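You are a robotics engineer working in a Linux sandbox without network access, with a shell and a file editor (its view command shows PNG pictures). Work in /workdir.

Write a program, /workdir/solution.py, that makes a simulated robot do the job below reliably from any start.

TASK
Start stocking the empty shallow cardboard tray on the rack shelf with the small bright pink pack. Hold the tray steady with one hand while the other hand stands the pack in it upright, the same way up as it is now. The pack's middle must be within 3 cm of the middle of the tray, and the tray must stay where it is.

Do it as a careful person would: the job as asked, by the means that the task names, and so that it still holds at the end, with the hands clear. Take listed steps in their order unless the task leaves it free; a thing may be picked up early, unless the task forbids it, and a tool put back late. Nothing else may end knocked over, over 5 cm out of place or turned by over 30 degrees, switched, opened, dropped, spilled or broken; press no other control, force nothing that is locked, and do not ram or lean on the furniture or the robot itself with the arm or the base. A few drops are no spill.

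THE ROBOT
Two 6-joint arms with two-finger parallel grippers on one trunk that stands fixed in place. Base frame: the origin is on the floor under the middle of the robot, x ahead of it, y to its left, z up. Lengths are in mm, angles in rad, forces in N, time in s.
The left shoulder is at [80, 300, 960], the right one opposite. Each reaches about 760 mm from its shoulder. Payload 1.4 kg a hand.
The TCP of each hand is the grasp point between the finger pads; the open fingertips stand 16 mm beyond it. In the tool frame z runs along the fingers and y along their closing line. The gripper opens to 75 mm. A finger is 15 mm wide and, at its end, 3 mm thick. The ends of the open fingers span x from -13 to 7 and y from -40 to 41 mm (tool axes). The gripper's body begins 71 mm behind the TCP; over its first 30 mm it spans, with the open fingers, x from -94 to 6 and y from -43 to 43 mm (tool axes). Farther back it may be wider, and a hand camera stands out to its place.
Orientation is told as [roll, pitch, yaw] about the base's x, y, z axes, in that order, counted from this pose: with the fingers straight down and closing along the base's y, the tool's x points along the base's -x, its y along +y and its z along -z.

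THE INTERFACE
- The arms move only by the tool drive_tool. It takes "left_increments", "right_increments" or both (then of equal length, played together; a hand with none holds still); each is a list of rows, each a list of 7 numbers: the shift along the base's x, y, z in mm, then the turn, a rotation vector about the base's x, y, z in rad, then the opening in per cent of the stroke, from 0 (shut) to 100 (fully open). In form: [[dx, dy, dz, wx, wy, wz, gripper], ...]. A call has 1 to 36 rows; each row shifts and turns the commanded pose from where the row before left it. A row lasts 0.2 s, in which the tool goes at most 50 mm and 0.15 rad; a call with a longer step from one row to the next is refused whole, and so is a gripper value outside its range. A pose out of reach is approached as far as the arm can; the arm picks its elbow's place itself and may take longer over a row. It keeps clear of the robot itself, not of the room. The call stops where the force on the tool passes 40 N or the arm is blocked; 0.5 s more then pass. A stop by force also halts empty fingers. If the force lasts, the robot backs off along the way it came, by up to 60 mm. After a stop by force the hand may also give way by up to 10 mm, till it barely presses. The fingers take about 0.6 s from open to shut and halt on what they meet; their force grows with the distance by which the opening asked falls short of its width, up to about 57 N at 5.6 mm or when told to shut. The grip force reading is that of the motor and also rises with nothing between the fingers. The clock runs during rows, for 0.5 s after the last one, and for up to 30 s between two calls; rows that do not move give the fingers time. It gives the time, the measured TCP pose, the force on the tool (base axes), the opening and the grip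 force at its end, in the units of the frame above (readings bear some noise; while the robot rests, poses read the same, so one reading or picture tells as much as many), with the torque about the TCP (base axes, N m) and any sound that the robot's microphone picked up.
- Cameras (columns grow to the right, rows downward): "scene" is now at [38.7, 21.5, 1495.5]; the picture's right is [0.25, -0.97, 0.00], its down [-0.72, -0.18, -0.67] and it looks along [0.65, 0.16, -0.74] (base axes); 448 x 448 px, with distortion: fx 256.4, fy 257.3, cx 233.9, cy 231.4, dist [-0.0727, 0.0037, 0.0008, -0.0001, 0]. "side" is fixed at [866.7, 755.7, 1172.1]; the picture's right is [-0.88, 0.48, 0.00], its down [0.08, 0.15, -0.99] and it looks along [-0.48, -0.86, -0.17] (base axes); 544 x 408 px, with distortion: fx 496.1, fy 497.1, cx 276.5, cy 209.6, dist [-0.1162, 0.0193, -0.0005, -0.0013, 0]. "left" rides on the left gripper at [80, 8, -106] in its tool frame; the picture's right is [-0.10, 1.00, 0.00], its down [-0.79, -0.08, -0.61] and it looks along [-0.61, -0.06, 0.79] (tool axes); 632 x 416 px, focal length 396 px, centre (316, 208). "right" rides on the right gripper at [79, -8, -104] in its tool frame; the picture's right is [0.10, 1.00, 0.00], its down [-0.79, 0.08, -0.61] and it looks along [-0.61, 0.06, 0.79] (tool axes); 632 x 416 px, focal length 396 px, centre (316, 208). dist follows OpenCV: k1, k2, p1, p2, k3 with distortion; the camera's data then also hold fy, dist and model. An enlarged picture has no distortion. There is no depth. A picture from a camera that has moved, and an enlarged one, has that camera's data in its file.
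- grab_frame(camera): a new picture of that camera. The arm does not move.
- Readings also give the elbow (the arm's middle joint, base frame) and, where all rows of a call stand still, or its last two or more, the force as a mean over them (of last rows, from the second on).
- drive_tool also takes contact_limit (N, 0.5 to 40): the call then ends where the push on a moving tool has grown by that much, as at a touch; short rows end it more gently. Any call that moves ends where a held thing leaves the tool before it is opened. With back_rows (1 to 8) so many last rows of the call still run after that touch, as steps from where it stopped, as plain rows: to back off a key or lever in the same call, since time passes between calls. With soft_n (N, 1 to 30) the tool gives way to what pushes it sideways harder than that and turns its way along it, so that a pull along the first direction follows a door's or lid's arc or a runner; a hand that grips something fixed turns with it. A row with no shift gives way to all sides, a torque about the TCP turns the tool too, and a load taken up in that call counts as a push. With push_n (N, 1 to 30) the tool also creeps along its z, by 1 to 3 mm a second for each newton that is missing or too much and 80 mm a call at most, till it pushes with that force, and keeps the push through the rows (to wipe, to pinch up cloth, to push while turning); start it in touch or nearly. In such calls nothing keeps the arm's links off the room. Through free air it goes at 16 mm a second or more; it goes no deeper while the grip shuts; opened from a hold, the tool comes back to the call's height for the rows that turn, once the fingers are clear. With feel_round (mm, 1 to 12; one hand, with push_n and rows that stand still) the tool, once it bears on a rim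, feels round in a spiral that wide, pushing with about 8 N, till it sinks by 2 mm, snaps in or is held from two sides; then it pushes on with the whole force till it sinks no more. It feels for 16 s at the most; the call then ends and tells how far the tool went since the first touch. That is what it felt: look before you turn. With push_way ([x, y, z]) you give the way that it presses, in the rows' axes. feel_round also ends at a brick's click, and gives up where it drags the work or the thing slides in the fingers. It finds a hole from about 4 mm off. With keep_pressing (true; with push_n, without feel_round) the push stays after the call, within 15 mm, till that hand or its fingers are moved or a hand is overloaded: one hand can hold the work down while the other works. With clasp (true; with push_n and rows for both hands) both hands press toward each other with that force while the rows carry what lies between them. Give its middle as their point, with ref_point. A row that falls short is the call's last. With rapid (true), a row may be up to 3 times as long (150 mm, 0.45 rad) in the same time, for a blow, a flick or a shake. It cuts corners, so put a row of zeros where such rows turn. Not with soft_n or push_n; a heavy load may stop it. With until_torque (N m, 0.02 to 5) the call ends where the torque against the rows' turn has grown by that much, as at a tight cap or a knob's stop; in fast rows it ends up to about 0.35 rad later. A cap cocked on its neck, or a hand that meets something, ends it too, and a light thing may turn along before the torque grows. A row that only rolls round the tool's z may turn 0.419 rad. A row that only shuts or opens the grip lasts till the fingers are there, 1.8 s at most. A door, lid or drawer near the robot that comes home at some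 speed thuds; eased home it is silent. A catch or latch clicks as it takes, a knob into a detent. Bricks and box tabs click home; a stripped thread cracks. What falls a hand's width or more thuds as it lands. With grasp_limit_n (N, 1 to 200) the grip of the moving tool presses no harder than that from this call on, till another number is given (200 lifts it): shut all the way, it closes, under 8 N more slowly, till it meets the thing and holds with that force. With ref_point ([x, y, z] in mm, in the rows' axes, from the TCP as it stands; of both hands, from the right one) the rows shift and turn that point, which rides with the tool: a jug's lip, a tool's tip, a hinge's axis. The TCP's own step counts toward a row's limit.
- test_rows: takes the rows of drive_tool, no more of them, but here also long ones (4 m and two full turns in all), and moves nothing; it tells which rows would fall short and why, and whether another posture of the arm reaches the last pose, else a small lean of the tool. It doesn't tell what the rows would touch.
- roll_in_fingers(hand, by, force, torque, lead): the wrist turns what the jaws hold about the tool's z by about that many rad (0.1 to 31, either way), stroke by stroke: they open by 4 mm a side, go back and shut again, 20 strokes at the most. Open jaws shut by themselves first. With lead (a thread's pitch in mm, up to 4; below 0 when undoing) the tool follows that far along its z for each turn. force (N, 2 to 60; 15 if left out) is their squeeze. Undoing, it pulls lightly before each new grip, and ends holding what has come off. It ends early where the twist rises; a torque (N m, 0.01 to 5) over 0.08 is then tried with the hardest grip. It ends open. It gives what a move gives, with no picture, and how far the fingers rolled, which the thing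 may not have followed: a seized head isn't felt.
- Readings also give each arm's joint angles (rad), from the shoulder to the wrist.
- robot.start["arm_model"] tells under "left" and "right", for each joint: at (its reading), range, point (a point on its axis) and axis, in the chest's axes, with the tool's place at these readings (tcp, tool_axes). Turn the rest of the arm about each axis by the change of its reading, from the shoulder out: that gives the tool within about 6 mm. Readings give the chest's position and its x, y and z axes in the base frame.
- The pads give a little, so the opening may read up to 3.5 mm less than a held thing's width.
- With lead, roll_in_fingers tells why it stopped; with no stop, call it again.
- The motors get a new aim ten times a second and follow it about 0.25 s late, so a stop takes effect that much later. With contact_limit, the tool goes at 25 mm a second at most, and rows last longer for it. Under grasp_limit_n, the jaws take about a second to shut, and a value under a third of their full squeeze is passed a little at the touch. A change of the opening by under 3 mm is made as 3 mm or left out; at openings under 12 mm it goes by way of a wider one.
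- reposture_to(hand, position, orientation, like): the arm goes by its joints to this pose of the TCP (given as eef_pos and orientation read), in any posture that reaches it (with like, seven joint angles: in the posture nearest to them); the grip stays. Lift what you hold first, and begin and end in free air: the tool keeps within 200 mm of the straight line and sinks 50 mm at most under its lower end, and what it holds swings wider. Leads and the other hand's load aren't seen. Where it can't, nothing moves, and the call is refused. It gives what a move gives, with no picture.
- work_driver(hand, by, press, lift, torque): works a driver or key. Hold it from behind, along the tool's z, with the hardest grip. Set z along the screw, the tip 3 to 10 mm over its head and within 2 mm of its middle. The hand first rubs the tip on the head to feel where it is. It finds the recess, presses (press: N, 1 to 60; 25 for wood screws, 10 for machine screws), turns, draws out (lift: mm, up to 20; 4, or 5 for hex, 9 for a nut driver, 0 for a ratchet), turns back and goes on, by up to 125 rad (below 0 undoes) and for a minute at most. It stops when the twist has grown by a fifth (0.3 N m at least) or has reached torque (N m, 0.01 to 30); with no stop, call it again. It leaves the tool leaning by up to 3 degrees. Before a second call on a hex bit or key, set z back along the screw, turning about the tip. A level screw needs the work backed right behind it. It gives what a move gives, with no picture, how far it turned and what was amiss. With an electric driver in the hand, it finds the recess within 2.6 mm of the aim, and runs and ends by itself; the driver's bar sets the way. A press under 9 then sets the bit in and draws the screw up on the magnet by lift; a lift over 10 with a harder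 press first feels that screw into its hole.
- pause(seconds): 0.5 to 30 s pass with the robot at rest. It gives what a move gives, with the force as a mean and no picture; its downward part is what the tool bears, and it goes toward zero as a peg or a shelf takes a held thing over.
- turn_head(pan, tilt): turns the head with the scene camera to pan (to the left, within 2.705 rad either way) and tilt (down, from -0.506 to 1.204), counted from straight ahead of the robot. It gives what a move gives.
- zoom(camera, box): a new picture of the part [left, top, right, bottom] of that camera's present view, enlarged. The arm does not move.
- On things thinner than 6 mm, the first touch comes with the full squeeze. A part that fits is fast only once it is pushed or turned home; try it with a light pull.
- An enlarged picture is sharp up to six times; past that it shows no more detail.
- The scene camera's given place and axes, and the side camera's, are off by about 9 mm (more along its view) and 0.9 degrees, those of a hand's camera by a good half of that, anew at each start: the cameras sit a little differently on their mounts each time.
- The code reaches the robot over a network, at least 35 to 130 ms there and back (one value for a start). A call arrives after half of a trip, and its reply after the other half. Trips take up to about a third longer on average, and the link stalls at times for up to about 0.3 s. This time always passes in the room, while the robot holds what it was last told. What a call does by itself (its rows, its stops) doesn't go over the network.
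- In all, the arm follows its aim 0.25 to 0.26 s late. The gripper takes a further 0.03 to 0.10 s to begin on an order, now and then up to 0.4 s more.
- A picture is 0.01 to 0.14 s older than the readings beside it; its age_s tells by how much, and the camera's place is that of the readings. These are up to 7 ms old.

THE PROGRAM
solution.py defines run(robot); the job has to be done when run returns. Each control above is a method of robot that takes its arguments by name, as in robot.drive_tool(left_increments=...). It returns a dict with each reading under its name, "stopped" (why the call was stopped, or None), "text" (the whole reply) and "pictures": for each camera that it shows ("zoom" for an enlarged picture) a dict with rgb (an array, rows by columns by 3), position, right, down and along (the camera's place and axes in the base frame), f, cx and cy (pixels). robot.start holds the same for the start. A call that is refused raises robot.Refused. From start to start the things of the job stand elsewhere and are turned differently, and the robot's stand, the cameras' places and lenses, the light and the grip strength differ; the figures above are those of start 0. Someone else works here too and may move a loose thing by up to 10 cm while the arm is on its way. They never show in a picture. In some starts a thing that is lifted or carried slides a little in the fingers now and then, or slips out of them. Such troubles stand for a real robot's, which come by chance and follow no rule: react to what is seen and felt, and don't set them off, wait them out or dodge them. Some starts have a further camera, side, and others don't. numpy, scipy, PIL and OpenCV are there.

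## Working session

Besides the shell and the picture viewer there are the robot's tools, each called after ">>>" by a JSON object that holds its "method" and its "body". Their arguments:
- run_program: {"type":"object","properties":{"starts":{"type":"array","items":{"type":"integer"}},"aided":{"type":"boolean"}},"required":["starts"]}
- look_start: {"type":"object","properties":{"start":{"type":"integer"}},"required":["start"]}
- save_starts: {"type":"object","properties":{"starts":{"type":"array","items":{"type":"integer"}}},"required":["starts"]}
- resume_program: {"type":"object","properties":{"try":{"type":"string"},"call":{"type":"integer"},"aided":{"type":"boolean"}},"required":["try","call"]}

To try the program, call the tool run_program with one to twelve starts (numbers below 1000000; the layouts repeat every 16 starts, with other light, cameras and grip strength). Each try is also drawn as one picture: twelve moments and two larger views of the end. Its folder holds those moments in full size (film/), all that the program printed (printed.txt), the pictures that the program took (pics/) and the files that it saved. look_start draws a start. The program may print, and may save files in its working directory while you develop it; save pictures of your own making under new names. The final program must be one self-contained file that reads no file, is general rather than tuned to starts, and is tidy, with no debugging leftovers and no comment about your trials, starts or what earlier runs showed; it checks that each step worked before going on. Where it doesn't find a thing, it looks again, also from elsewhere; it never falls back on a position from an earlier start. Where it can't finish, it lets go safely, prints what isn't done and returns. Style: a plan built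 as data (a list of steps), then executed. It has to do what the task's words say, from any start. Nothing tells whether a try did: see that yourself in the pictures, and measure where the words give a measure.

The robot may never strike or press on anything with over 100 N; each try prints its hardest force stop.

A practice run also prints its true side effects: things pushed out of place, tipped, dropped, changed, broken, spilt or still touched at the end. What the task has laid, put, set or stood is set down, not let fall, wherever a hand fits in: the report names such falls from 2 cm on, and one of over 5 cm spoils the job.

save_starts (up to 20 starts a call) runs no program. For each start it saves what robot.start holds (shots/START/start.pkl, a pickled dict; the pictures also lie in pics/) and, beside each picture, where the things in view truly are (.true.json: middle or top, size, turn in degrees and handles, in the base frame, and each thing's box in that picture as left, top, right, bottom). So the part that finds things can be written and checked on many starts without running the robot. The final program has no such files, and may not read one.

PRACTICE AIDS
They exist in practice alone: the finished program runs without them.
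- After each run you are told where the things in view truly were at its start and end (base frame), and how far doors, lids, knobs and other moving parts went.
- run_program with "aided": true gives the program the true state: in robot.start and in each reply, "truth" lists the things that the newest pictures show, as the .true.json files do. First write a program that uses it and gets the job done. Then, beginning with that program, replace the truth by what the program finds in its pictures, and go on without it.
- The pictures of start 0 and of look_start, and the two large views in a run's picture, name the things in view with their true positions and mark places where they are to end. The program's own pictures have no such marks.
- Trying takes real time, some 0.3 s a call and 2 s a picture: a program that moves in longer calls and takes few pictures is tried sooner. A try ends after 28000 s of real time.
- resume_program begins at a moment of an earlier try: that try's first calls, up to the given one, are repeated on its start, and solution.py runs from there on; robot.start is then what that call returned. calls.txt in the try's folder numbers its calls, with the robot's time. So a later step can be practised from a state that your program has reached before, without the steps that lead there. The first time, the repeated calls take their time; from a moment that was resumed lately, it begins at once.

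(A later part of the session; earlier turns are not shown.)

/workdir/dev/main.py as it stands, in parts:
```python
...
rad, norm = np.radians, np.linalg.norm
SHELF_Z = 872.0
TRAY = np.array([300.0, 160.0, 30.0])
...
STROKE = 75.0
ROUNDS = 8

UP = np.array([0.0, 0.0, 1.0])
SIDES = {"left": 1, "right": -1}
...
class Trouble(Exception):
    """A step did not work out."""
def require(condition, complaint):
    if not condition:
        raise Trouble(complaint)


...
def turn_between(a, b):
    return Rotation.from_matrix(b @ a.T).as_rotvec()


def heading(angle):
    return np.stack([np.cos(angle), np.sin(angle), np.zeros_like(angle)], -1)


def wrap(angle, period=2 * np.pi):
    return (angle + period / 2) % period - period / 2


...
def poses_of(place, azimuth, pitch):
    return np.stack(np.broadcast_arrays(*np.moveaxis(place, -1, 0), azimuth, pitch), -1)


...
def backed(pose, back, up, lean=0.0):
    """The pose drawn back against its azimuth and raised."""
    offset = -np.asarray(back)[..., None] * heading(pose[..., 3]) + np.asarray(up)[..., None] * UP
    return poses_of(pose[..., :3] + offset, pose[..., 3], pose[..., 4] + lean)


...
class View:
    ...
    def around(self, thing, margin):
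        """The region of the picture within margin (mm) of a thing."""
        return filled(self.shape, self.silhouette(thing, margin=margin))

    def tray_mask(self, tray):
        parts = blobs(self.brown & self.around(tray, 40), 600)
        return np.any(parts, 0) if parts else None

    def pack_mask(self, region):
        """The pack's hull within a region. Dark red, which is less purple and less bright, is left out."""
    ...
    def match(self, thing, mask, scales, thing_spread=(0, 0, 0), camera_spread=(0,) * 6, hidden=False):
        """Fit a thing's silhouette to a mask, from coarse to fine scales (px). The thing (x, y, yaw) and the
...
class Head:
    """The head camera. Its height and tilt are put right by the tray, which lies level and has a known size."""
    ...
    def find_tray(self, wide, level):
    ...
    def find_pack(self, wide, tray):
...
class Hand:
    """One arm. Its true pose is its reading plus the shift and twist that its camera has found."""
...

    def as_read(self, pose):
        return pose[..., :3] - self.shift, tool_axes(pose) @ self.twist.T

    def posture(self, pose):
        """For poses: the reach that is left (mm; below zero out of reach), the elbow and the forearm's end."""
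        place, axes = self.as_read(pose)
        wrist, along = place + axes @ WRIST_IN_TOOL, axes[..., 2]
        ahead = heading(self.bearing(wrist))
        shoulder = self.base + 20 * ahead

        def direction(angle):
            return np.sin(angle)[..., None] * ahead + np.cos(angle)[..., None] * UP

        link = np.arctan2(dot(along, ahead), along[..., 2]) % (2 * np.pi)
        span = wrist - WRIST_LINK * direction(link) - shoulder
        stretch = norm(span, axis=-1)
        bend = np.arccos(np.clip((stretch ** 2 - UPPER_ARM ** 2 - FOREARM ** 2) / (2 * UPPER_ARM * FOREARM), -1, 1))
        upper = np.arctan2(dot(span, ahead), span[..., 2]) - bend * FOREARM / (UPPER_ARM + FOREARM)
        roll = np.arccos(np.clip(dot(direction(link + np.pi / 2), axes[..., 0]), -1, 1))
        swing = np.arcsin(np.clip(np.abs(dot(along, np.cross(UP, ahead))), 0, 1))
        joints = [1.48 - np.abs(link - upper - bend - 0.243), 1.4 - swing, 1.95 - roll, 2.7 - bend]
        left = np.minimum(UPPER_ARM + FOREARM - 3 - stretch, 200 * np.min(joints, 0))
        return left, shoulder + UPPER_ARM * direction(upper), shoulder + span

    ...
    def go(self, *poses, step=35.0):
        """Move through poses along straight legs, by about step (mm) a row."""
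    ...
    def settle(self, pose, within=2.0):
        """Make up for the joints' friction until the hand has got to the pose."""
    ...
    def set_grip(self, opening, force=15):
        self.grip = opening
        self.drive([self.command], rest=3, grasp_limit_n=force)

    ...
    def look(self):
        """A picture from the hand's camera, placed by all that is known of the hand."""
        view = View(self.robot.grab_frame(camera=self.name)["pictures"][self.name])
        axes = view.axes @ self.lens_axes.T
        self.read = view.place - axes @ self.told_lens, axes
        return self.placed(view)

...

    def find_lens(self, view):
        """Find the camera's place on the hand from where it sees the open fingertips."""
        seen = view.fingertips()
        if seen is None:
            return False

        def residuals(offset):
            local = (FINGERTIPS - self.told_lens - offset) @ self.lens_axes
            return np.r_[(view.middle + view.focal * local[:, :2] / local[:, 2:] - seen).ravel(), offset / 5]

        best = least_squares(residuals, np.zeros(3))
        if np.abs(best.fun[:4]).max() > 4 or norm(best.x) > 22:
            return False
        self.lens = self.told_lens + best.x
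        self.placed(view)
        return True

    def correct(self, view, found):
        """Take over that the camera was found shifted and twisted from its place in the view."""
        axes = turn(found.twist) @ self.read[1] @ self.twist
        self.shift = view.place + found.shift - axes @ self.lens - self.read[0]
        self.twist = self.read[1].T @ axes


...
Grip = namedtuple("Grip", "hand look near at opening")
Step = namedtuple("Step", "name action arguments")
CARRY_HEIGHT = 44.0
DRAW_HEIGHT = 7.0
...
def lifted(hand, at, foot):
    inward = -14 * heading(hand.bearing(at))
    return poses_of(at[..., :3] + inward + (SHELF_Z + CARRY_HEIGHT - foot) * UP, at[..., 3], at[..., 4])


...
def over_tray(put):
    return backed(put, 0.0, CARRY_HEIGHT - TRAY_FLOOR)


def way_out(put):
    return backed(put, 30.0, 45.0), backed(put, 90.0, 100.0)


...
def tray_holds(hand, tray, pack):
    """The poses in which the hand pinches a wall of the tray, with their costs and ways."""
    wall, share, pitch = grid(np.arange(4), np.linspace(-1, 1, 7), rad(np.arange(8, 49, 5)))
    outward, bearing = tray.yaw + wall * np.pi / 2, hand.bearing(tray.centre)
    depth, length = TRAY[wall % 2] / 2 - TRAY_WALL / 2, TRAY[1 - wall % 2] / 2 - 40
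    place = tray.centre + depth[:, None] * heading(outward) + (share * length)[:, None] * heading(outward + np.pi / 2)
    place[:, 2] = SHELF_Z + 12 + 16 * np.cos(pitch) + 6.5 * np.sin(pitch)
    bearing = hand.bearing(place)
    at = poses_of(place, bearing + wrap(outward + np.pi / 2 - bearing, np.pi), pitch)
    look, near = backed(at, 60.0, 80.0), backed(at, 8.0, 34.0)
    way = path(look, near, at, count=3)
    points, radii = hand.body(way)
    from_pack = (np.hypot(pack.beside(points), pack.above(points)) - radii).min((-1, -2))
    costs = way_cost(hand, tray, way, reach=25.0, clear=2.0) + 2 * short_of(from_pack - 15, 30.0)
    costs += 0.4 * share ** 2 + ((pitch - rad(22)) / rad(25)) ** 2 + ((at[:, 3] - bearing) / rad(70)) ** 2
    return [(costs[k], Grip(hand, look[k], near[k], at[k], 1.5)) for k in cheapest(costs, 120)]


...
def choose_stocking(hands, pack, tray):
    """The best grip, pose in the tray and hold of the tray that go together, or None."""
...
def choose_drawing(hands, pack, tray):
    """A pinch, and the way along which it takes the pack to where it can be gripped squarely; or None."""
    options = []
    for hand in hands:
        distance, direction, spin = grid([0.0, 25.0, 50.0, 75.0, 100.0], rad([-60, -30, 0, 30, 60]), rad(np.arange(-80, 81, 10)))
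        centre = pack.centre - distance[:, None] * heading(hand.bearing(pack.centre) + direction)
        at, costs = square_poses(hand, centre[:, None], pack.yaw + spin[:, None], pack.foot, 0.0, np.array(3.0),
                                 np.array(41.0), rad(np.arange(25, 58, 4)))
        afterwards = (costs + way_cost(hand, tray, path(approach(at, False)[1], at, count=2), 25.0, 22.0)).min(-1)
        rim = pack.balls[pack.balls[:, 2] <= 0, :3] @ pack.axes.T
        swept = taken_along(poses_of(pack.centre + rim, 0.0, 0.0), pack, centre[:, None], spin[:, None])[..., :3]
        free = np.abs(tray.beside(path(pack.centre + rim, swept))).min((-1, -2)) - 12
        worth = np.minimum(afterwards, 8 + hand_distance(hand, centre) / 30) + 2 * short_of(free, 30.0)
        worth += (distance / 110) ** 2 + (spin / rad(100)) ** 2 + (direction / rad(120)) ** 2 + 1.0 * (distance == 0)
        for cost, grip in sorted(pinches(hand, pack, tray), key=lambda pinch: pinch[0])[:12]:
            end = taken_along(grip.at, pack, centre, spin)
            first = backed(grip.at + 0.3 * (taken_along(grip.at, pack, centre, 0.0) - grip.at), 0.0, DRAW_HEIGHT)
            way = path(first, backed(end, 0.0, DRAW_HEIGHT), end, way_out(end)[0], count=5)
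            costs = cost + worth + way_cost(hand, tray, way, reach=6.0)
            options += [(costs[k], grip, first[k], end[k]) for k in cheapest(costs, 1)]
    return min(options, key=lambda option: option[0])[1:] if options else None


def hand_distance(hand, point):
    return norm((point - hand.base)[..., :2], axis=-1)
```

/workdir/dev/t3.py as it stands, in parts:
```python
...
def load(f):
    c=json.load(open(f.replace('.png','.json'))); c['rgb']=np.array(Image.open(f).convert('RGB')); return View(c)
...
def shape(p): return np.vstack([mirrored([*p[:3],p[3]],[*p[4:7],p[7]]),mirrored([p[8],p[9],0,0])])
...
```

```bash
cd /workdir && cat dev/plantest.py dev/exp_common.py dev/exp3.py dev/kin.py dev/mosaic.py; ls runs; ls runs/* | head -40
```

```text
import sys, time, pickle, kin
from main import *
deg=np.degrees
def f(p): return f"({p[0]:.0f},{p[1]:.0f},h{p[2]-872:.0f} az{deg(p[3]):.0f} p{deg(p[4]):.0f})"
class Rb: start=pickle.load(open('../shots/0/start.pkl','rb'))
hands=[Hand(Rb,n) for n in SIDES]
def solve(pack,tray,tag,verbose=True):
    out=tag; 
    for k in range(4):
        t0=time.time(); c=choose_stocking(hands,pack,tray)
        if c:
            g,put,hold=c; h=g.hand
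            ap=arms_apart([hold],h,path(g.at,over_tray(put),put))[0]
            out+=f" GRIP {h.name[0]} {f(g.at)} mis{deg(wrap(g.at[3]-pack.yaw,np.pi)):.0f} r{h.reach(g.at):.0f} c{room(tray,*h.body(path(g.near,g.at))).min():.0f} put az{deg(put[3]):.0f} c{room(tray,*h.body(put)):.0f} HOLD {f(hold.at)} apart{ap:.0f} [{time.time()-t0:.1f}s]"
            return k,out
        d=choose_drawing(hands,pack,tray)
        if not d: return None,out+' STUCK'
        g,first,end=d; h=g.hand; sp=end[3]-g.at[3]; c=end[:3]+turn(sp*UP)@(pack.centre-g.at[:3])
        out+=f" PINCH {h.name[0]} {f(g.at)} mis{deg(wrap(g.at[3]-pack.yaw,np.pi)):.0f} r{h.reach(g.at):.0f} c{room(tray,*h.body(path(g.near,g.at))).min():.0f} o{g.opening:.0f} by{(c-pack.centre)[:2].round()} spin{deg(sp):.0f} [{time.time()-t0:.1f}s]\n     "
        pack=pack.moved(*(c-pack.centre)[:2],sp)
    return None,out+' LOOP'
def layout(s):
    t=kin.truth(s); a=t['cardboard tray']; b=t['liner pack']
    return Thing(PACK,PACK_BALLS,*b['centre'][:2],rad(b['yaw'])),Thing(TRAY,TRAY_BALLS,*a['centre'][:2],rad(a['yaw']))
if __name__=='__main__':
    for s in range(16): print(solve(*layout(s),f'{s:2d}')[1])

import pickle
LOG=[]
def log(*a):
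    print(*a,file=open('log.txt','a'))
def true_things(robot):
    r=robot.zoom(camera='scene',box=[100,100,350,350]); T={t['name']:t for t in r['truth']}
    return T
def true_box(t,size,rd): return Thing(size,rd,*t['centre'][:2],rad(t['yaw']))
def tp(robot,hand=None):
    T={t['name']:t for t in (robot.grab_frame(camera=hand.name)['truth'] if hand else [])}
    if 'liner pack' not in T: T=true_things(robot)
    t=T.get('liner pack'); return t and (t['centre'],t.get('yaw'),t.get('tilt'))
def ready(robot,h,tray):
    p,R=h.pose; h.go((np.array([p[0],p[1],1020]),R))
    az=h.bearing(tray.centre); d=norm((tray.centre-h.base)[:2])
    h.go((h.base*[1,1,0]+heading(az)*max(d-150,250)+UP*1015,tool_axes(az,rad(25))))
    v=h.look(); ok=h.find_mount(v)
    m=blobs(brown(v)&v.around(tray,50),500)[0]; o,share=free_outline(v,m,False)
    b,sh,tw,q=fit(v,tray,o,[0,0,0],[15,15,15,*rad([3,3,3])],scales=(40,12,4,1)); h.correct(v,sh,tw)
    log(h.name,'mount',ok,(h.mount-h.told_mount[0]).round(1),'shift',h.shift.round(1),'twist',deg(turn_between(np.eye(3),h.twist)).round(1),round(q,2))
def see_pack(h,pack):
    v=h.look(); m=pack_mask(v,v.around(pack,40)); o,share=free_outline(v,m,True)
    b,sh,tw,q=fit(v,pack,o,[0,0,0],[10,10,10,*rad([.7,.7,.7])],scales=(30,8,2)); h.correct(v,sh,tw)
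    log(h.name,'pack shift',h.shift.round(1),'twist',deg(turn_between(np.eye(3),h.twist)).round(1),round(q,2),round(share,2))
def gs(h,pose,**k):
    ok=h.go(pose,**k); e0=(h.pose[0]-pose[0]).round(1); e=h.settle(pose); log('  move',ok,e0,round(e,1),h.reply['stopped'],h.reply[h.name+'_ft_force'],(h.command[0]-h.read[0]).round(1))
def survey(robot):
    H={}
    for n in SIDES:
        h=H[n]=Hand(robot,n); p,R=h.pose
        h.go((np.array([p[0],p[1],max(p[2],1000)]),R),(np.array([240,460*h.side,1030]),tool_axes(h.side*rad(42),0)))
    robot.turn_head(pan=0,tilt=0.9)
    e=Eye(robot); tray=e.find_tray(e.wide(),True); pack=e.find_pack(e.wide())
    return H,e,tray,pack
def show(p): return p and (p.centre[:2].round().tolist(),round(float(deg(wrap(p.yaw,np.pi)))))
def side_zoom(robot,P,half=70):
    v=View(robot.start['pictures']['side']); c=v.project(np.array(P,float))[0]; c=np.clip(c,[half*1.33,half],[544-half*1.33,408-half])
    robot.zoom(camera='side',box=[int(c[0]-half*1.33),int(c[1]-half),int(c[0]+half*1.33),int(c[1]+half)])
def run(robot):
    h=Hand(robot,'right'); p,R=h.pose
    eye=np.array([35,0,1490.]); P=np.array([400,-60,1130.]); z=heading(rad(80)); y=(P-50*z-eye); y/=norm(y); z-=y*(z@y); z/=norm(z)
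    R2=np.column_stack([np.cross(-y,z),-y,z])
    h.go((p+UP*130,R),(np.array([420,-200,1100.]),tool_axes(rad(40),rad(60))),(P,tool_axes(rad(80),rad(90))),(P,R2)); h.set_grip(0)
    robot.turn_head(pan=-.3,tilt=0.8); e=Eye(robot); w=e.wide(); p,R=h.pose; c=w.project(p+R@[10,0,-70])[0]
    v=View(robot.zoom(camera='scene',box=[int(c[0]-65),int(c[1]-65),int(c[0]+65),int(c[1]+65)])['pictures']['zoom'])
    X,Z=np.meshgrid(np.arange(-110,130,1/3),np.arange(-170,40,1/3)); pix=v.project(p+X[...,None]*R[:,0]+Z[...,None]*R[:,2])[0].astype(np.float32)
    im=(255*(cv2.remap(v.rgb,pix[...,0],pix[...,1],cv2.INTER_CUBIC)/255)**.6).astype(np.uint8)
    for x in range(-100,130,20): im[:,(x+110)*3:(x+110)*3+1][::4]=(255,0,0); cv2.putText(im,str(x),((x+110)*3,12),0,.4,(255,255,0))
    for x in range(-160,40,20): im[(x+170)*3,::4]=(255,0,0); cv2.putText(im,str(x),(0,(x+170)*3),0,.4,(255,255,0))
    cv2.imwrite('prof.png',im[...,::-1]); log(h.reply['text'])
import numpy as np, pickle, json
from scipy.spatial.transform import Rotation as Rot
R0=np.diag([-1.,1,-1])
def rpy(o): return Rot.from_euler('xyz',o).as_matrix()@R0
def fk(model,q):
    p=np.array(model['tcp'],float); R=np.array(model['tool_axes'],float).T
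    for i in reversed(range(7)):
        a=np.array(model['axis'][i],float)
        if not a.any(): continue
        M=Rot.from_rotvec(a/np.linalg.norm(a)*(q[i]-model['at'][i])).as_matrix()
        c=np.array(model['point'][i]); p=c+M@(p-c); R=M@R
    return p+[0,0,960],R
def tool(az,pitch,roll=0):
    return Rot.from_euler('z',az).as_matrix()@Rot.from_euler('y',-pitch).as_matrix()@R0@Rot.from_euler('z',roll).as_matrix()
def stretch(side,p,R):
    W=p-166.5*R[:,2]-43.6*R[:,0]
    b=np.array([60,300*side,960.]); d=W-b; r=np.hypot(d[0],d[1]); u=np.array([d[0],d[1],0])/r
    l=np.array([R[:,2]@u,R[2,2]]); l/=np.linalg.norm(l)
    j=np.array([r-20,d[2]])-74*l
    return np.linalg.norm(j)
def proj(c,P):
    d=np.asarray(P,float)-np.array(c['position']); x=d@np.array(c['right'])/(d@np.array(c['along'])); y=d@np.array(c['down'])/(d@np.array(c['along']))
    return np.stack([c['cx']+c['f']*x,c['cy']+c['f']*y],-1)
def truth(s):
    t=json.load(open(f'/workdir/shots/{s}/pics/000_scene.true.json'))['things']
    return {x['name']:x for x in t}
def ik(side,p,R):
    """joint readings (yaw, shoulder, elbow, wrist pitch, wrist yaw, roll) and stretch"""
    W=p-166.5*R[:,2]-43.6*R[:,0]
    d=W-np.array([60,300*side,960.]); r=np.hypot(d[0],d[1]); az=np.arctan2(d[1],d[0])
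    u=np.array([np.cos(az),np.sin(az),0]); t=np.array([-u[1],u[0],0])
    z=R[:,2]; a5=np.arctan2(z@u,z[2])%(2*np.pi)
    j=np.array([r-20-74*np.sin(a5),d[2]-74*np.cos(a5)]); s=np.linalg.norm(j)
    bend=np.arccos(np.clip((s*s-264**2-252.2**2)/(2*264*252.2),-1,1))
    a2=np.arctan2(j[0],j[1])-np.arctan2(252.2*np.sin(bend),264+252.2*np.cos(bend))
    x0=u*np.cos(a5)-np.array([0,0,1])*np.sin(a5)
    roll=np.arctan2(np.cross(x0,R[:,0])@z,x0@R[:,0])
    return np.array([-side*az,a2,bend+0.240,a5-a2-bend-0.243,np.pi/2+side*np.arcsin(z@t),-side*roll]),s
import sys
from PIL import Image
out=sys.argv[1]; cols=int(sys.argv[2]); w=int(sys.argv[3]); fs=sys.argv[4:]
ims=[Image.open(f).convert('RGB') for f in fs]
ims=[i.resize((w,int(i.height*w/i.width)),Image.LANCZOS) for i in ims]
rows=[ims[i:i+cols] for i in range(0,len(ims),cols)]
H=sum(max(i.height for i in r) for r in rows)
W=Image.new('RGB',(w*cols,H)); y=0
for r in rows:
    for k,i in enumerate(r): W.paste(i,(k*w,y))
    y+=max(i.height for i in r)
W.save(out)
002_start0
003_start0
003_start16
004_start0
004_start16
004_start32
006_start13
007_start13
008_start10
008_start12
008_start14
008_start3
008_start4
008_start5
008_start6
008_start9
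009_start13
010_start0
010_start16
runs/002_start0:
calls.txt
film
film.png
pics
printed.txt
solution.py

runs/003_start0:
calls.txt
film
film.png
log.pkl
pics
printed.txt
solution.py

runs/003_start16:
calls.txt
film
film.png
log.pkl
pics
printed.txt
solution.py

runs/004_start0:
calls.txt
film
film.png
log.pkl
pics
printed.txt
solution.py

runs/004_start16:
calls.txt
film
film.png
log.pkl
```

View /workdir/start0/pics/000_side.png

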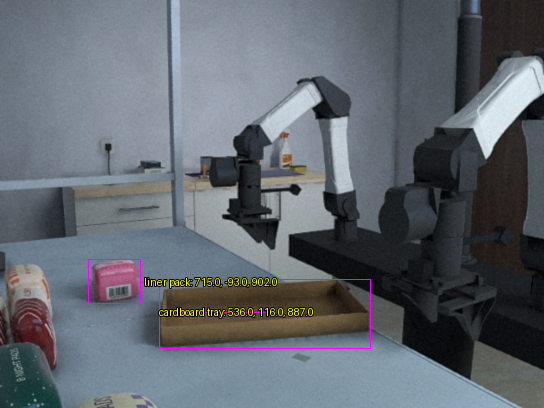

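View /workdir/dev/m.png

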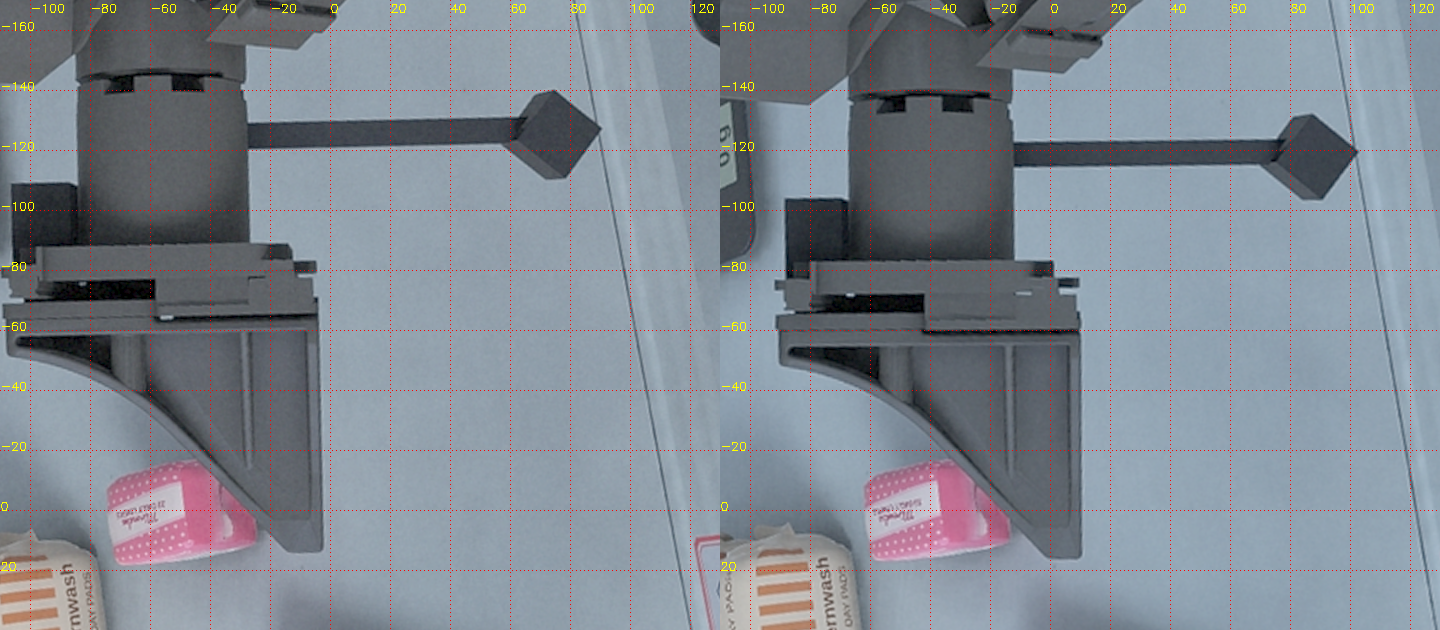

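```bash
cd /workdir && python - <<'EOF'
s=open('dev/main.py').read()
s=s.replace("outward, bearing = tray.yaw + wall * np.pi / 2, hand.bearing(tray.centre)","outward = tray.yaw + wall * np.pi / 2")
s=s.replace('''def hand_distance(hand, point):
    return norm((point - hand.base)[..., :2], axis=-1)
''','')
s=s.replace("hand_distance(hand, centre)","hand.distance(centre)")
s=s.replace('''    def as_read(self, pose):''','''    def distance(self, point):
        return norm((point - self.base)[..., :2], axis=-1)

    def as_read(self, pose):''')
s=s.replace('Step = namedtuple("Step", "name action arguments")\n','')
s=s.rstrip()+'''


# ------------------------------------------------------------------ the steps
GAZES = [(0.0, 0.9), (0.3, 0.85), (-0.3, 0.85), (0.0, 0.7)]
SAFE_Z = SHELF_Z + 130
Load = namedtuple("Load", "hand pose pack")


def spread(shift, twist):
    return np.repeat([shift, rad(twist)], 3)


class Job:
    """What is known of the scene, and the steps that the plans are made of."""

    def __init__(self, robot):
        self.head = Head(robot)
        self.hands = [Hand(robot, name) for name in SIDES]
        self.tray = self.pack = self.load = None
        self.tray_shift = {}

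    def park(self, hand):
        """Open the hand, raise it off the shelf and take it out of the way."""
        if hand.grip < STROKE:
            hand.set_grip(STROKE)
        pose, legs = hand.pose, []
        if pose[2] < SAFE_Z:
            rise = SAFE_Z - pose[2]
            legs = [backed(pose, 0.6 * rise * np.sin(pose[4]), rise)]
        if legs or norm(pose[:3] - hand.parked[:3]) > 40:
            hand.go(*legs, hand.parked, step=45.0)

    def survey(self):
        """Find the tray and the pack with the head camera."""
        for gaze in GAZES:
            wide = self.head.wide(gaze)
            tray = self.head.find_tray(wide, level=self.tray is None)
            self.tray = tray or self.tray
            self.pack = tray and self.head.find_pack(wide, tray)
            if self.pack:
                return
        raise Trouble("the pink pack was not found" if self.tray else "the tray was not found")

    def line_up(self, hand):
        """Find where the hand truly is from its camera's look at its fingertips and at the tray."""
        bearing, distance = hand.bearing(self.tray.centre), hand.distance(self.tray.centre)
        for back, swing in ((150, 0.0), (120, 0.15), (180, -0.15)):
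            place = hand.base * [1, 1, 0] + max(distance - back, 250) * heading(bearing) + (SHELF_Z + 143) * UP
            hand.go(poses_of(place, bearing + swing * hand.side, rad(25)), step=45.0)
            view = hand.look()
            if hand.find_lens(view):
                found = view.match(self.tray, view.tray_mask(self.tray), (40, 12, 4, 1), camera_spread=spread(15, 3))
                if found.met > 0.8:
                    hand.correct(view, found)
                    self.tray_shift[hand] = hand.shift
                    return
        raise Trouble(f"the {hand.name} hand's camera does not find the tray")

    def aim_at_tray(self, hand, tolerance):
        view = hand.look()
        found = view.match(self.tray, view.tray_mask(self.tray), (20, 6, 1.5), camera_spread=spread(6, 0.7))
        require(found.met > 0.7 and norm(found.shift) < tolerance, "the tray is not where it was")
        hand.correct(view, found)

    def aim_at_pack(self, hand, tolerance):
        view = hand.look()
        found = view.match(self.pack, view.pack_mask(view.around(self.pack, 40)), (30, 8, 2), camera_spread=spread(10, 0.7))
        require(found.met > 0.6 and norm(found.shift) < tolerance, "the pack is not where it was")
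        hand.correct(view, found)

    def close_in(self, grip, aim):
        """Bring the open fingers round a thing, aiming anew at each station."""
        hand = grip.hand
        hand.go(grip.look, step=45.0)
        aim(hand, 25)
        hand.go(grip.near, step=25.0)
        hand.settle(grip.near, within=3.0)
        aim(hand, 15)
        hand.settle(grip.near, within=3.0)
        hand.go(grip.at, step=15.0)
        hand.settle(grip.at)
        aim(hand, 12)
        hand.settle(grip.at)

    def hold_tray(self, grip):
        self.close_in(grip, self.aim_at_tray)
        grip.hand.set_grip(grip.opening)
        self.aim_at_tray(grip.hand, 10)

    def take_pack(self, grip):
        self.close_in(grip, self.aim_at_pack)
        grip.hand.set_grip(grip.opening)
        self.load = Load(grip.hand, grip.hand.pose, self.pack)

    def carry(self, *poses):
        hand = self.load.hand
        for pose in poses:
            hand.go(pose, step=20.0)
            hand.settle(pose, within=3.0)
            hand.look()

    def set_down(self, pose):
        hand = self.load.hand
        pose = backed(pose, 0.0, -2.0)
        hand.go(pose, step=10.0)
        hand.settle(pose, within=3.0)
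        hand.look()
        hand.set_grip(STROKE)
        self.load = None
        hand.go(*way_out(pose), step=20.0)

    def let_go(self):
        """Put down what is held and take both hands away."""
        if self.load:
            self.set_down(self.load.pose)
        for hand in self.hands:
            self.park(hand)

    def is_done(self):
        return norm((self.pack.centre - self.tray.centre)[:2]) < 20


# ------------------------------------------------------------------ the plans
Step = namedtuple("Step", "name action arguments")


def looking_plan(job):
    return [*(Step(f"clearing the {hand.name} hand", job.park, [hand]) for hand in job.hands),
            Step("finding the tray and the pack", job.survey, [])]


def lining_up_plan(job):
    return [Step(f"lining up the {hand.name} hand", action, [hand])
            for hand in job.hands for action in (job.line_up, job.park)]


def working_plan(job):
    stocking = choose_stocking(job.hands, job.pack, job.tray)
    if stocking:
        grip, put, hold = stocking
        return [Step("holding the tray", job.hold_tray, [hold]),
                Step("taking the pack", job.take_pack, [grip]),
                Step("carrying the pack", job.carry, [lifted(grip.hand, grip.at, job.pack.foot), over_tray(put)]),
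                Step("standing the pack in the tray", job.set_down, [put]),
                Step("clearing the hand", job.park, [grip.hand]),
                Step("letting go of the tray", job.park, [hold.hand])]
    drawing = choose_drawing(job.hands, job.pack, job.tray)
    require(drawing, "neither hand can get hold of the pack")
    grip, first, end = drawing
    return [Step("pinching the pack", job.take_pack, [grip]),
            Step("drawing the pack nearer", job.carry, [first, backed(end, 0.0, DRAW_HEIGHT)]),
            Step("setting the pack down", job.set_down, [end])]


def execute(plan):
    for step in plan:
        try:
            step.action(*step.arguments)
        except Trouble as trouble:
            raise Trouble(f"{step.name}: {trouble}") from None


def run(robot):
    job = Job(robot)
    for _ in range(ROUNDS):
        try:
            execute(looking_plan(job))
            if job.is_done():
                print("The pack stands in the middle of the tray.")
                return
            execute(lining_up_plan(job))
            execute(working_plan(job))
        except Trouble as trouble:
            print(trouble)
            job.let_go()
    print("Not done: the pack does not stand in the middle of the tray.")
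'''
open('dev/main.py','w').write(s)
EOF
cat > dev/hooks.py <<'EOF'


# ---------------- practice-only logging
import traceback
deg=np.degrees
TRUE={}; NPIC=[0]; NCALL=[0]
def log(*a): print(*a,file=open('log.txt','a'))
def fp(p): return f"({p[0]:.0f},{p[1]:.0f},h{p[2]-872:.0f} az{deg(p[3]):.0f} p{deg(p[4]):.0f})"
def fa(a):
    if isinstance(a,Grip): return f"{a.hand.name} at{fp(a.at)} o{a.opening:.0f}"
    if isinstance(a,Hand): return a.name
    if isinstance(a,np.ndarray) and a.shape==(5,): return fp(a)
    if isinstance(a,Thing): return f"[{a.centre[0]:.0f},{a.centre[1]:.0f},{a.centre[2]:.0f} y{deg(wrap(a.yaw,np.pi)):.0f}]"
    return str(a) if isinstance(a,(int,float,str,type(None))) else '.'
def tr(): return ' '.join(f"{k[:5]}{[round(x) for x in t['centre']]}{t.get('yaw','')}" for k,t in TRUE.items() if k in('liner pack','cardboard tray'))
class Proxy:
    def __init__(s,r): s._r=r; s.start=r.start; s.Refused=r.Refused
    def __getattr__(s,n):
        f=getattr(s._r,n)
        def g(**k):
            r=f(**k); NCALL[0]+=1
            for t in r.get('truth') or []: TRUE[t['name']]=t
            if r.get('stopped') or 'out of reach' in r.get('text',''): log('      !!',NCALL[0],r['text'][:300].replace('\n',' | '))
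            return r
        return g
def _wrap(cls,name,after):
    f=getattr(cls,name)
    def g(self,*a,**k):
        r=f(self,*a,**k); after(self,r,*a,**k); return r
    setattr(cls,name,g)
_wrap(View,'match',lambda s,r,t,m,sc,*a,**k: s.shape[1]==632 and log(f"      #{NCALL[0]} match {'tray' if t.size is TRAY else 'pack'} met{r.met:.2f} shift{r.shift.round(1)} twist{deg(r.twist).round(1)} {fa(r.thing)} {tr()}"))
_wrap(Hand,'find_lens',lambda s,r,v: log('      lens',r,(s.lens-s.told_lens).round(1)))
_wrap(Hand,'correct',lambda s,r,v,f: log('        ->',s.name,s.shift.round(1),deg(turn_between(np.eye(3),s.twist)).round(1)))
_wrap(Hand,'settle',lambda s,r,p,**k: log(f"      #{NCALL[0]} settle err",(s.pose[:3]-p[:3]).round(1),deg(s.pose[3:]-p[3:]).round(1)))
_wrap(Hand,'set_grip',lambda s,r,*a,**k: log(f"      #{NCALL[0]} grip",s.name,a,s.opening))
_wrap(Job,'survey',lambda s,r: log('      survey tray',fa(s.tray),'pack',fa(s.pack),tr()))
_execute=execute
def execute(plan):
    for st in plan:
        log(f"#{NCALL[0]} {st.name}:",*[fa(a) for a in st.arguments])
        try: _execute([st])
        except Trouble as t: log('TROUBLE',t); raise
_run=run
def run(robot):
    try: _run(Proxy(robot))
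    except Exception: log(traceback.format_exc()); raise
EOF
cat > dev/mk.sh <<'EOF'
#!/bin/sh
# mk.sh [clean | extra files]
cd /workdir/dev
if [ "$1" = clean ]; then cp main.py ../solution.py; else cat main.py hooks.py "$@" > ../solution.py; fi
python -m pyflakes main.py 2>/dev/null; python -c "import ast;ast.parse(open('../solution.py').read())"
EOF
chmod +x dev/mk.sh; dev/mk.sh; sed -i 's/^ROUNDS = 8/ROUNDS = 3/' solution.py
```

```text
(no output)
```

>>> {"method": "run_program", "body": {"starts": [0,13], "aided": true}}

```text
start 0: the program ran to its end; ended at 198 s after 133 calls; force stops 0; side effects: none; picture: runs/011_start0/film.png
truly, at the start (base frame, mm): cardboard tray middle [536.0, 116.0, 887.0], turned -18.0 degrees; liner pack middle [715.0, -93.0, 902.0], turned 1.0 degrees; delivery tray top [536.0, 116.0, 876.0], turned -18.0 degrees; black flask flip lid middle [494.0, -404.0, 532.0], turned to 0.5 degrees (shut 0.0, open 125.0); black flask lock ring middle [463.0, -379.0, 511.0], turned to 0.0 degrees (shut 0.0, open 120.0); black flask button middle [464.0, -380.0, 504.0], slid to -0.0 (shut 0.0, open 3.0); black flask head middle [493.0, -403.0, 504.0], turned -128.0 degrees
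truly, at the end (base frame, mm): cardboard tray middle [534.0, 116.0, 887.0], turned -20.0 degrees; liner pack middle [717.0, -92.0, 903.0]; delivery tray top [534.0, 116.0, 876.0], turned -20.0 degrees
truly, parts that move: black flask flip lid turns from 0 (shut) to 125 (open) degrees: 0.5 at the start, 0.5 to 0.5 on the way, 0.5 at the end; black flask lock ring turns from 0 (shut) to 120 (open) degrees: 0 at the start, 0 to 0 on the way, 0 at the end; black flask button slides from 0 (shut) to 3 (open) mm: -0 at the start, -0 to -0 on the way, -0 at the end
taking the pack: the right hand did not get through: stopped in row 2 (right hand): the held thing left the tool; the commanded pose is now the measured one
taking the pack: the right hand did not get through: stopped in row 1 (right hand): the held thing left the tool; the commanded pose is now the measured one
taking the pack: the right hand did not get through: stopped in row 2 (right hand): the held thing left the tool; the commanded pose is now the measured one
Not done: the pack does not stand in the middle of the tray.

start 13: the program ran to its end; ended at 92 s after 65 calls; force stops 0; side effects: none; picture: runs/011_start13/film.png
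truly, at the start (base frame, mm): cardboard tray middle [525.0, 88.0, 887.0], turned 89.0 degrees; liner pack middle [664.0, -133.0, 902.0], turned -179.0 degrees; delivery tray top [525.0, 88.0, 876.0], turned 89.0 degrees; black flask flip lid middle [444.0, -404.0, 532.0], turned to 0.5 degrees (shut 0.0, open 125.0); black flask lock ring middle [413.0, -379.0, 511.0], turned to 0.0 degrees (shut 0.0, open 120.0); black flask button middle [414.0, -380.0, 504.0], slid to -0.0 (shut 0.0, open 3.0); black flask head middle [443.0, -403.0, 504.0], turned -128.0 degrees; green flask flip lid middle [442.0, -508.0, 527.0], turned to 0.6 degrees (shut 0.0, open 125.0); green flask lock ring middle [412.0, -491.0, 507.0], turned to 0.0 degrees (shut 0.0, open 120.0); green flask button middle [413.0, -491.0, 500.0], slid to -0.0 (shut 0.0, open 3.0)
truly, at the end (base frame, mm): cardboard tray middle [525.0, 88.0, 887.0], turned 89.0 degrees; liner pack middle [664.0, -133.0, 902.0], turned -179.0 degrees; delivery tray top [525.0, 88.0, 876.0], turned 89.0 degrees
truly, parts that move: black flask flip lid turns from 0 (shut) to 125 (open) degrees: 0.5 at the start, 0.5 to 0.5 on the way, 0.5 at the end; black flask lock ring turns from 0 (shut) to 120 (open) degrees: 0 at the start, 0 to 0 on the way, 0 at the end; black flask button slides from 0 (shut) to 3 (open) mm: -0 at the start, -0 to -0 on the way, -0 at the end; green flask flip lid turns from 0 (shut) to 125 (open) degrees: 0.6 at the start, 0.6 to 0.6 on the way, 0.6 at the end; green flask lock ring turns from 0 (shut) to 120 (open) degrees: 0 at the start, 0 to 0 on the way, 0 at the end; green flask button slides from 0 (shut) to 3 (open) mm: -0 at the start, -0 to -0 on the way, -0 at the end
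holding the tray: the tray is not where it was
holding the tray: the tray is not where it was
holding the tray: the tray is not where it was
Not done: the pack does not stand in the middle of the tray.
```

```bash
cd /workdir && head -48 runs/011_start0/log.txt | cut -c1-260; echo; head -32 runs/011_start13/log.txt | cut -c1-200; ls runs/011_start0/pics | grep png | head -30; ls runs/011_start13/pics | grep png | head -30
```

```text
#0 clearing the left hand: left
#1 clearing the right hand: right
#2 finding the tray and the pack:
      survey tray [544,127,887 y-18] pack [726,-83,902 y1] cardb[536, 116, 887]-18.0 liner[715, -93, 902]1.0
#6 lining up the left hand: left
      lens True [-4.9  2.   4. ]
      #8 match tray met0.99 shift[-1.4 11.6  4.2] twist[-1.2  1.6  2.3] [544,127,887 y-18] cardb[536, 116, 887]-18.0 liner[715, -93, 902]1.0
        -> left [-1.4 14.3  2.3] [ 0.6  1.1 -2.8]
#8 lining up the left hand: left
#9 lining up the right hand: right
      lens True [ -0.9  -5.3 -11. ]
      #11 match tray met0.98 shift[-1.8  0.8 -2.1] twist[ 1.5  0.3 -1.6] [544,127,887 y-18] cardb[536, 116, 887]-18.0 liner[715, -93, 902]1.0
        -> right [ 0.3  0.3 -0.2] [-0.5 -0.8  2. ]
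#11 lining up the right hand: right
#12 holding the tray: left at(603,190,h29 az-18 p28) o2
      #14 match tray met1.00 shift[0.1 1.8 0.1] twist[0.1 0.1 0.1] [544,127,887 y-18] cardb[536, 116, 887]-18.0 liner[715, -93, 902]1.0
        -> left [-1.3 16.5  2.2] [ 0.5  1.2 -2.9]
      #17 settle err [-0.8 -0.7 -1.7] [-0.  -0.3]
      #18 match tray met0.99 shift[ 0.8  0.2 -4.5] twist[-0.3 -0.9  0.1] [544,127,887 y-18] cardb[536, 116, 887]-18.0 liner[715, -93, 902]1.0
        -> left [ 0.5 16.5 -0.3] [ 0.4  0.2 -2.9]
      #19 settle err [ 0.3 -0.7 -0.4] [-0.   0.1]
      #26 settle err [-0.4  1.3 -2.7] [ 0.1 -0.4]
      #27 match tray met0.99 shift[ 2.2 -1.5 -5.7] twist[-0.2 -0.5  0.2] [544,127,887 y-18] cardb[536, 116, 887]-18.0 liner[715, -93, 902]1.0
        -> left [ 3.3 15.2 -4.9] [ 0.3 -0.3 -3.1]
      #28 settle err [ 0.1 -0.3 -0.7] [0.1 0.2]
      #29 grip left (1.5,) 2.5
      #30 match tray met0.99 shift[-4.9  1.6 -0.4] twist[ 0.  -0.7  0.1] [544,127,887 y-18] cardb[536, 115, 887]-19.0 liner[715, -93, 902]1.0
        -> left [-0.8 17.  -4. ] [-0.  -1.  -3.1]
#30 taking the pack: right at(714,-83,h40 az15 p56) o42
      #32 match pack met0.98 shift[ 2.6  9.  -2.9] twist[ 0.4 -0.1 -1. ] [726,-83,902 y1] cardb[535, 116, 887]-19.0 liner[715, -93, 902]1.0
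        -> right [ 3.8  7.4 -2.6] [-0.1 -0.9  3. ]
      #34 settle err [-1.   0.9 -0.4] [-0.2  0.1]
      #35 match pack met0.95 shift[1.7 2.4 0.3] twist[ 0.2  0.5 -0. ] [726,-83,902 y1] cardb[535, 116, 887]-19.0 liner[715, -93, 902]1.0
        -> right [ 5.5  9.6 -3.3] [-0.3 -0.5  3.3]
      #40 settle err [0.6 0.1 0.7] [0.  0.2]
      #43 settle err [-0.2 -0.   0.9] [-0.2  0.1]
      #44 match pack met0.81 shift[-4.3 -2.2 -0.2] twist[ 0.  -0.7 -0.3] [726,-83,902 y1] cardb[535, 116, 887]-19.0 liner[715, -93, 902]1.0
        -> right [ 1.4  6.8 -1.8] [ 0.1 -1.2  3.3]
      #49 settle err [ 0.9 -0.   0.2] [0.2 0.2]
      !! 50 time: 68.8 | left_eef_pos: [599.6, 175.0, 910.9] | left_orientation: [0.035, -0.49, -0.373] | left_ft_force: [-1.3, 0.4, -0.1] | left_mean force: [3.53, -0.78, 0.92] | left_moment: [-0.01, 0.0, -0.01] | left_opening: 2.5 | left_grasp_force: 12.0 | 
TROUBLE taking the pack: the right hand did not get through: stopped in row 2 (right hand): the held thing left the tool; the commanded pose is now the measured one
      #51 grip left (75.0,) 75.0
      #53 grip right (75.0,) 74.5
#54 clearing the left hand: left
#54 clearing the right hand: right
#54 finding the tray and the pack:
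      survey tray [543,127,887 y-18] pack [726,-81,902 y9] cardb[535, 116, 887]-19.0 liner[716, -91, 903]
#57 lining up the left hand: left

#0 clearing the left hand: left
#1 clearing the right hand: right
#2 finding the tray and the pack:
      survey tray [537,82,887 y89] pack [680,-143,902 y1] cardb[525, 88, 887]89.0 liner[664, -133, 902]-179.0
#6 lining up the left hand: left
      lens True [-4.5 -0.3  9.6]
      #8 match tray met0.95 shift[ 9.2 -0.2  3.3] twist[ 1.6  2.4 -0.1] [537,82,887 y89] cardb[525, 88, 887]89.0 liner[664, -133, 902]-179.0
        -> left [ 6.6  1.3 -2.2] [-0.4  2.9  0.3]
#8 lining up the left hand: left
#9 lining up the right hand: right
      lens True [-5.6 -1.3  5.7]
      #11 match tray met0.98 shift[  6.9 -15.6   3.2] twist[-1.3  0.8 -0.4] [537,82,887 y89] cardb[525, 88, 887]89.0 liner[664, -133, 902]-179.0
        -> right [  6.5 -17.6   0.3] [0.7 1.5 0.2]
#11 lining up the right hand: right
#12 holding the tray: left at(566,230,h29 az-1 p18) o2
      #14 match tray met0.99 shift[ 0.3 -5.6  0.5] twist[ 0.2 -0.  -0. ] [537,82,887 y89] cardb[525, 88, 887]89.0 liner[664, -133, 902]-179.0
        -> left [ 7.  -4.  -1.7] [-0.6  2.8  0.3]
      #16 settle err [1.6 0.9 1.4] [-0.   0.2]
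      #17 match tray met0.99 shift[ 0.9 -1.2 -0.4] twist[ 0.  0. -0.] [537,82,887 y89] cardb[525, 88, 887]89.0 liner[664, -133, 902]-179.0
        -> left [ 7.8 -5.2 -2. ] [-0.6  2.8  0.4]
      #17 settle err [ 1.7 -0.5  1.1] [-0.   0.2]
      #19 settle err [-0.3 -0.2 -1.4] [ 0.1 -0.2]
      #20 match tray met0.69 shift[ 2.4 -0.1 -0.4] twist[ 0.  -0.  -0.1] [537,82,887 y89] cardb[525, 88, 887]89.0 liner[664, -133, 902]-179.0
TROUBLE holding the tray: the tray is not where it was
#21 clearing the left hand: left
#21 clearing the right hand: right
#21 finding the tray and the pack:
      survey tray [537,82,887 y89] pack [680,-143,902 y1] cardb[525, 88, 887]89.0 liner[664, -133, 902]-179.0
#24 lining up the left hand: left
      lens True [-4.6 -0.2  9.8]
      #26 match tray met0.97 shift[-1.4  6.6 -1.4] twist[-0.2  0.1  0.1] [537,82,887 y89] cardb[525, 88, 887]89.0 liner[664, -133, 902]-179.0
        -> left [ 6.3  1.2 -3.4] [-0.4  2.9  0.2]
000_left.png
000_right.png
000_scene.png
000_side.png
005_scene.png
006_zoom.png
007_zoom.png
009_left.png
013_right.png
017_left.png
022_left.png
033_left.png
037_left.png
039_right.png
043_right.png
054_right.png
068_scene.png
069_zoom.png
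070_zoom.png
072_left.png
076_right.png
080_left.png
084_left.png
091_left.png
095_left.png
097_right.png
103_right.png
110_right.png
119_scene.png
120_zoom.png
000_left.png
000_right.png
000_scene.png
000_side.png
005_scene.png
006_zoom.png
007_zoom.png
009_left.png
013_right.png
017_left.png
021_left.png
024_left.png
027_scene.png
028_zoom.png
029_zoom.png
031_left.png
035_right.png
039_left.png
043_left.png
047_left.png
050_scene.png
051_zoom.png
052_zoom.png
054_left.png
058_right.png
062_left.png
066_left.png
077_left.png
```

View /workdir/runs/011_start0/film.png

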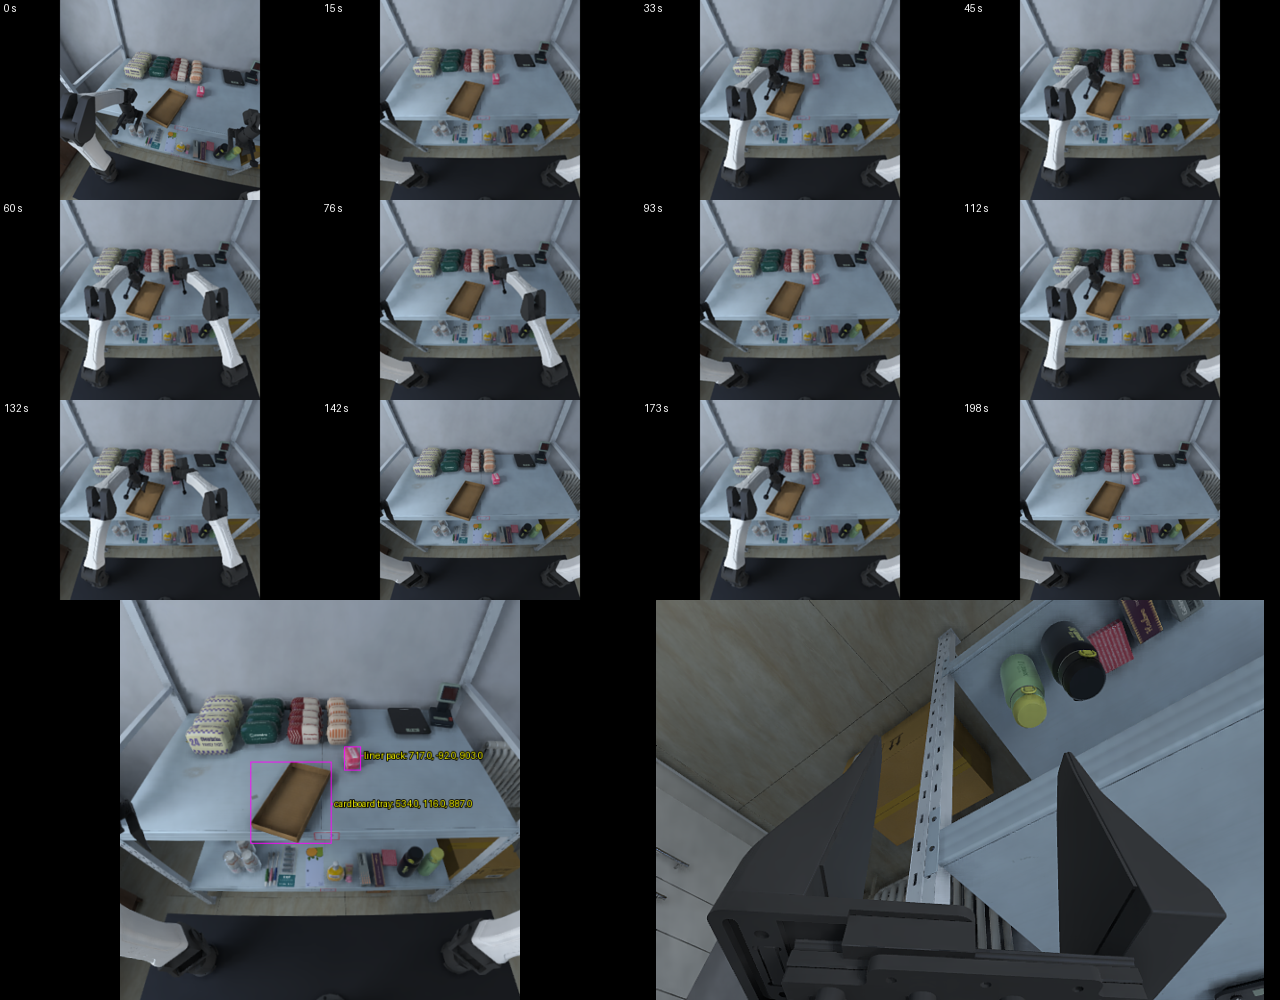

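```bash
cd /workdir && A=runs/011_start0/pics; B=runs/011_start13/pics; python dev/mosaic.py dev/m.png 3 500 $A/022_left.png $A/033_left.png $A/037_left.png $A/039_right.png $A/043_right.png $A/054_right.png $B/017_left.png $B/021_left.png $B/024_left.png; sed -n 48,54p runs/011_start0/calls.txt | cut -c1-400; grep -n "left the tool" -r runs/00[6-9]*/ --include=*.txt | cut -c1-200 | head; grep -n "def set_grip" -A6 dev/lib.py; cat dev/exp2.py
```

```text
48 64.4 s drive_tool
49 65.4 s drive_tool
50 68.8 s drive_tool
51 70.8 s drive_tool
52 74.4 s drive_tool
53 76.0 s drive_tool
54 80.2 s drive_tool
275:    def set_grip(self, grip, **options):
276-        self.grip = grip
277-        return self.drive([self.command], rest=3, **options)
278-
279-    def look(self):
280-        """A picture from the hand's camera, placed by all that is known of the hand."""
281-        view = View(self.robot.grab_frame(camera=self.name)["pictures"][self.name])
def run(robot):
    T={t['name']:t for t in robot.start['truth']}
    tray0=true_box(T['cardboard tray'],TRAY,TRAY_BALLS); pack0=true_box(T['liner pack'],PACK,PACK_BALLS)
    for n in SIDES:
        h=Hand(robot,n); p,R=h.pose
        h.go((np.array([p[0],p[1],max(p[2],1000)]),R),(np.array([240,460*h.side,1030]),tool_axes(h.side*rad(42),0)))
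    robot.turn_head(pan=0,tilt=0.9)
    e=Eye(robot); tray=e.find_tray(e.wide(),True); pack=e.find_pack(e.wide())
    d=lambda a,b: ((a.centre-b.centre)[:2].round(1).tolist(),round(deg(wrap(a.yaw-b.yaw,np.pi)),1)) if a else None
    log('tray',d(tray,tray0),'pack',d(pack,pack0),e.shift.round(0),deg(e.twist).round(1),e.dbg[2][-3:])
    v=e.dbg[0]; im=v.rgb.copy(); cv2.polylines(im,[v.silhouette(pack).round().astype(np.int32)],True,(0,255,0))
    for x in e.dbg[1].astype(int): im[x[1],x[0]]=(255,255,0)
    cv2.imwrite('fit.png',im[100:350,100:350,::-1])
```

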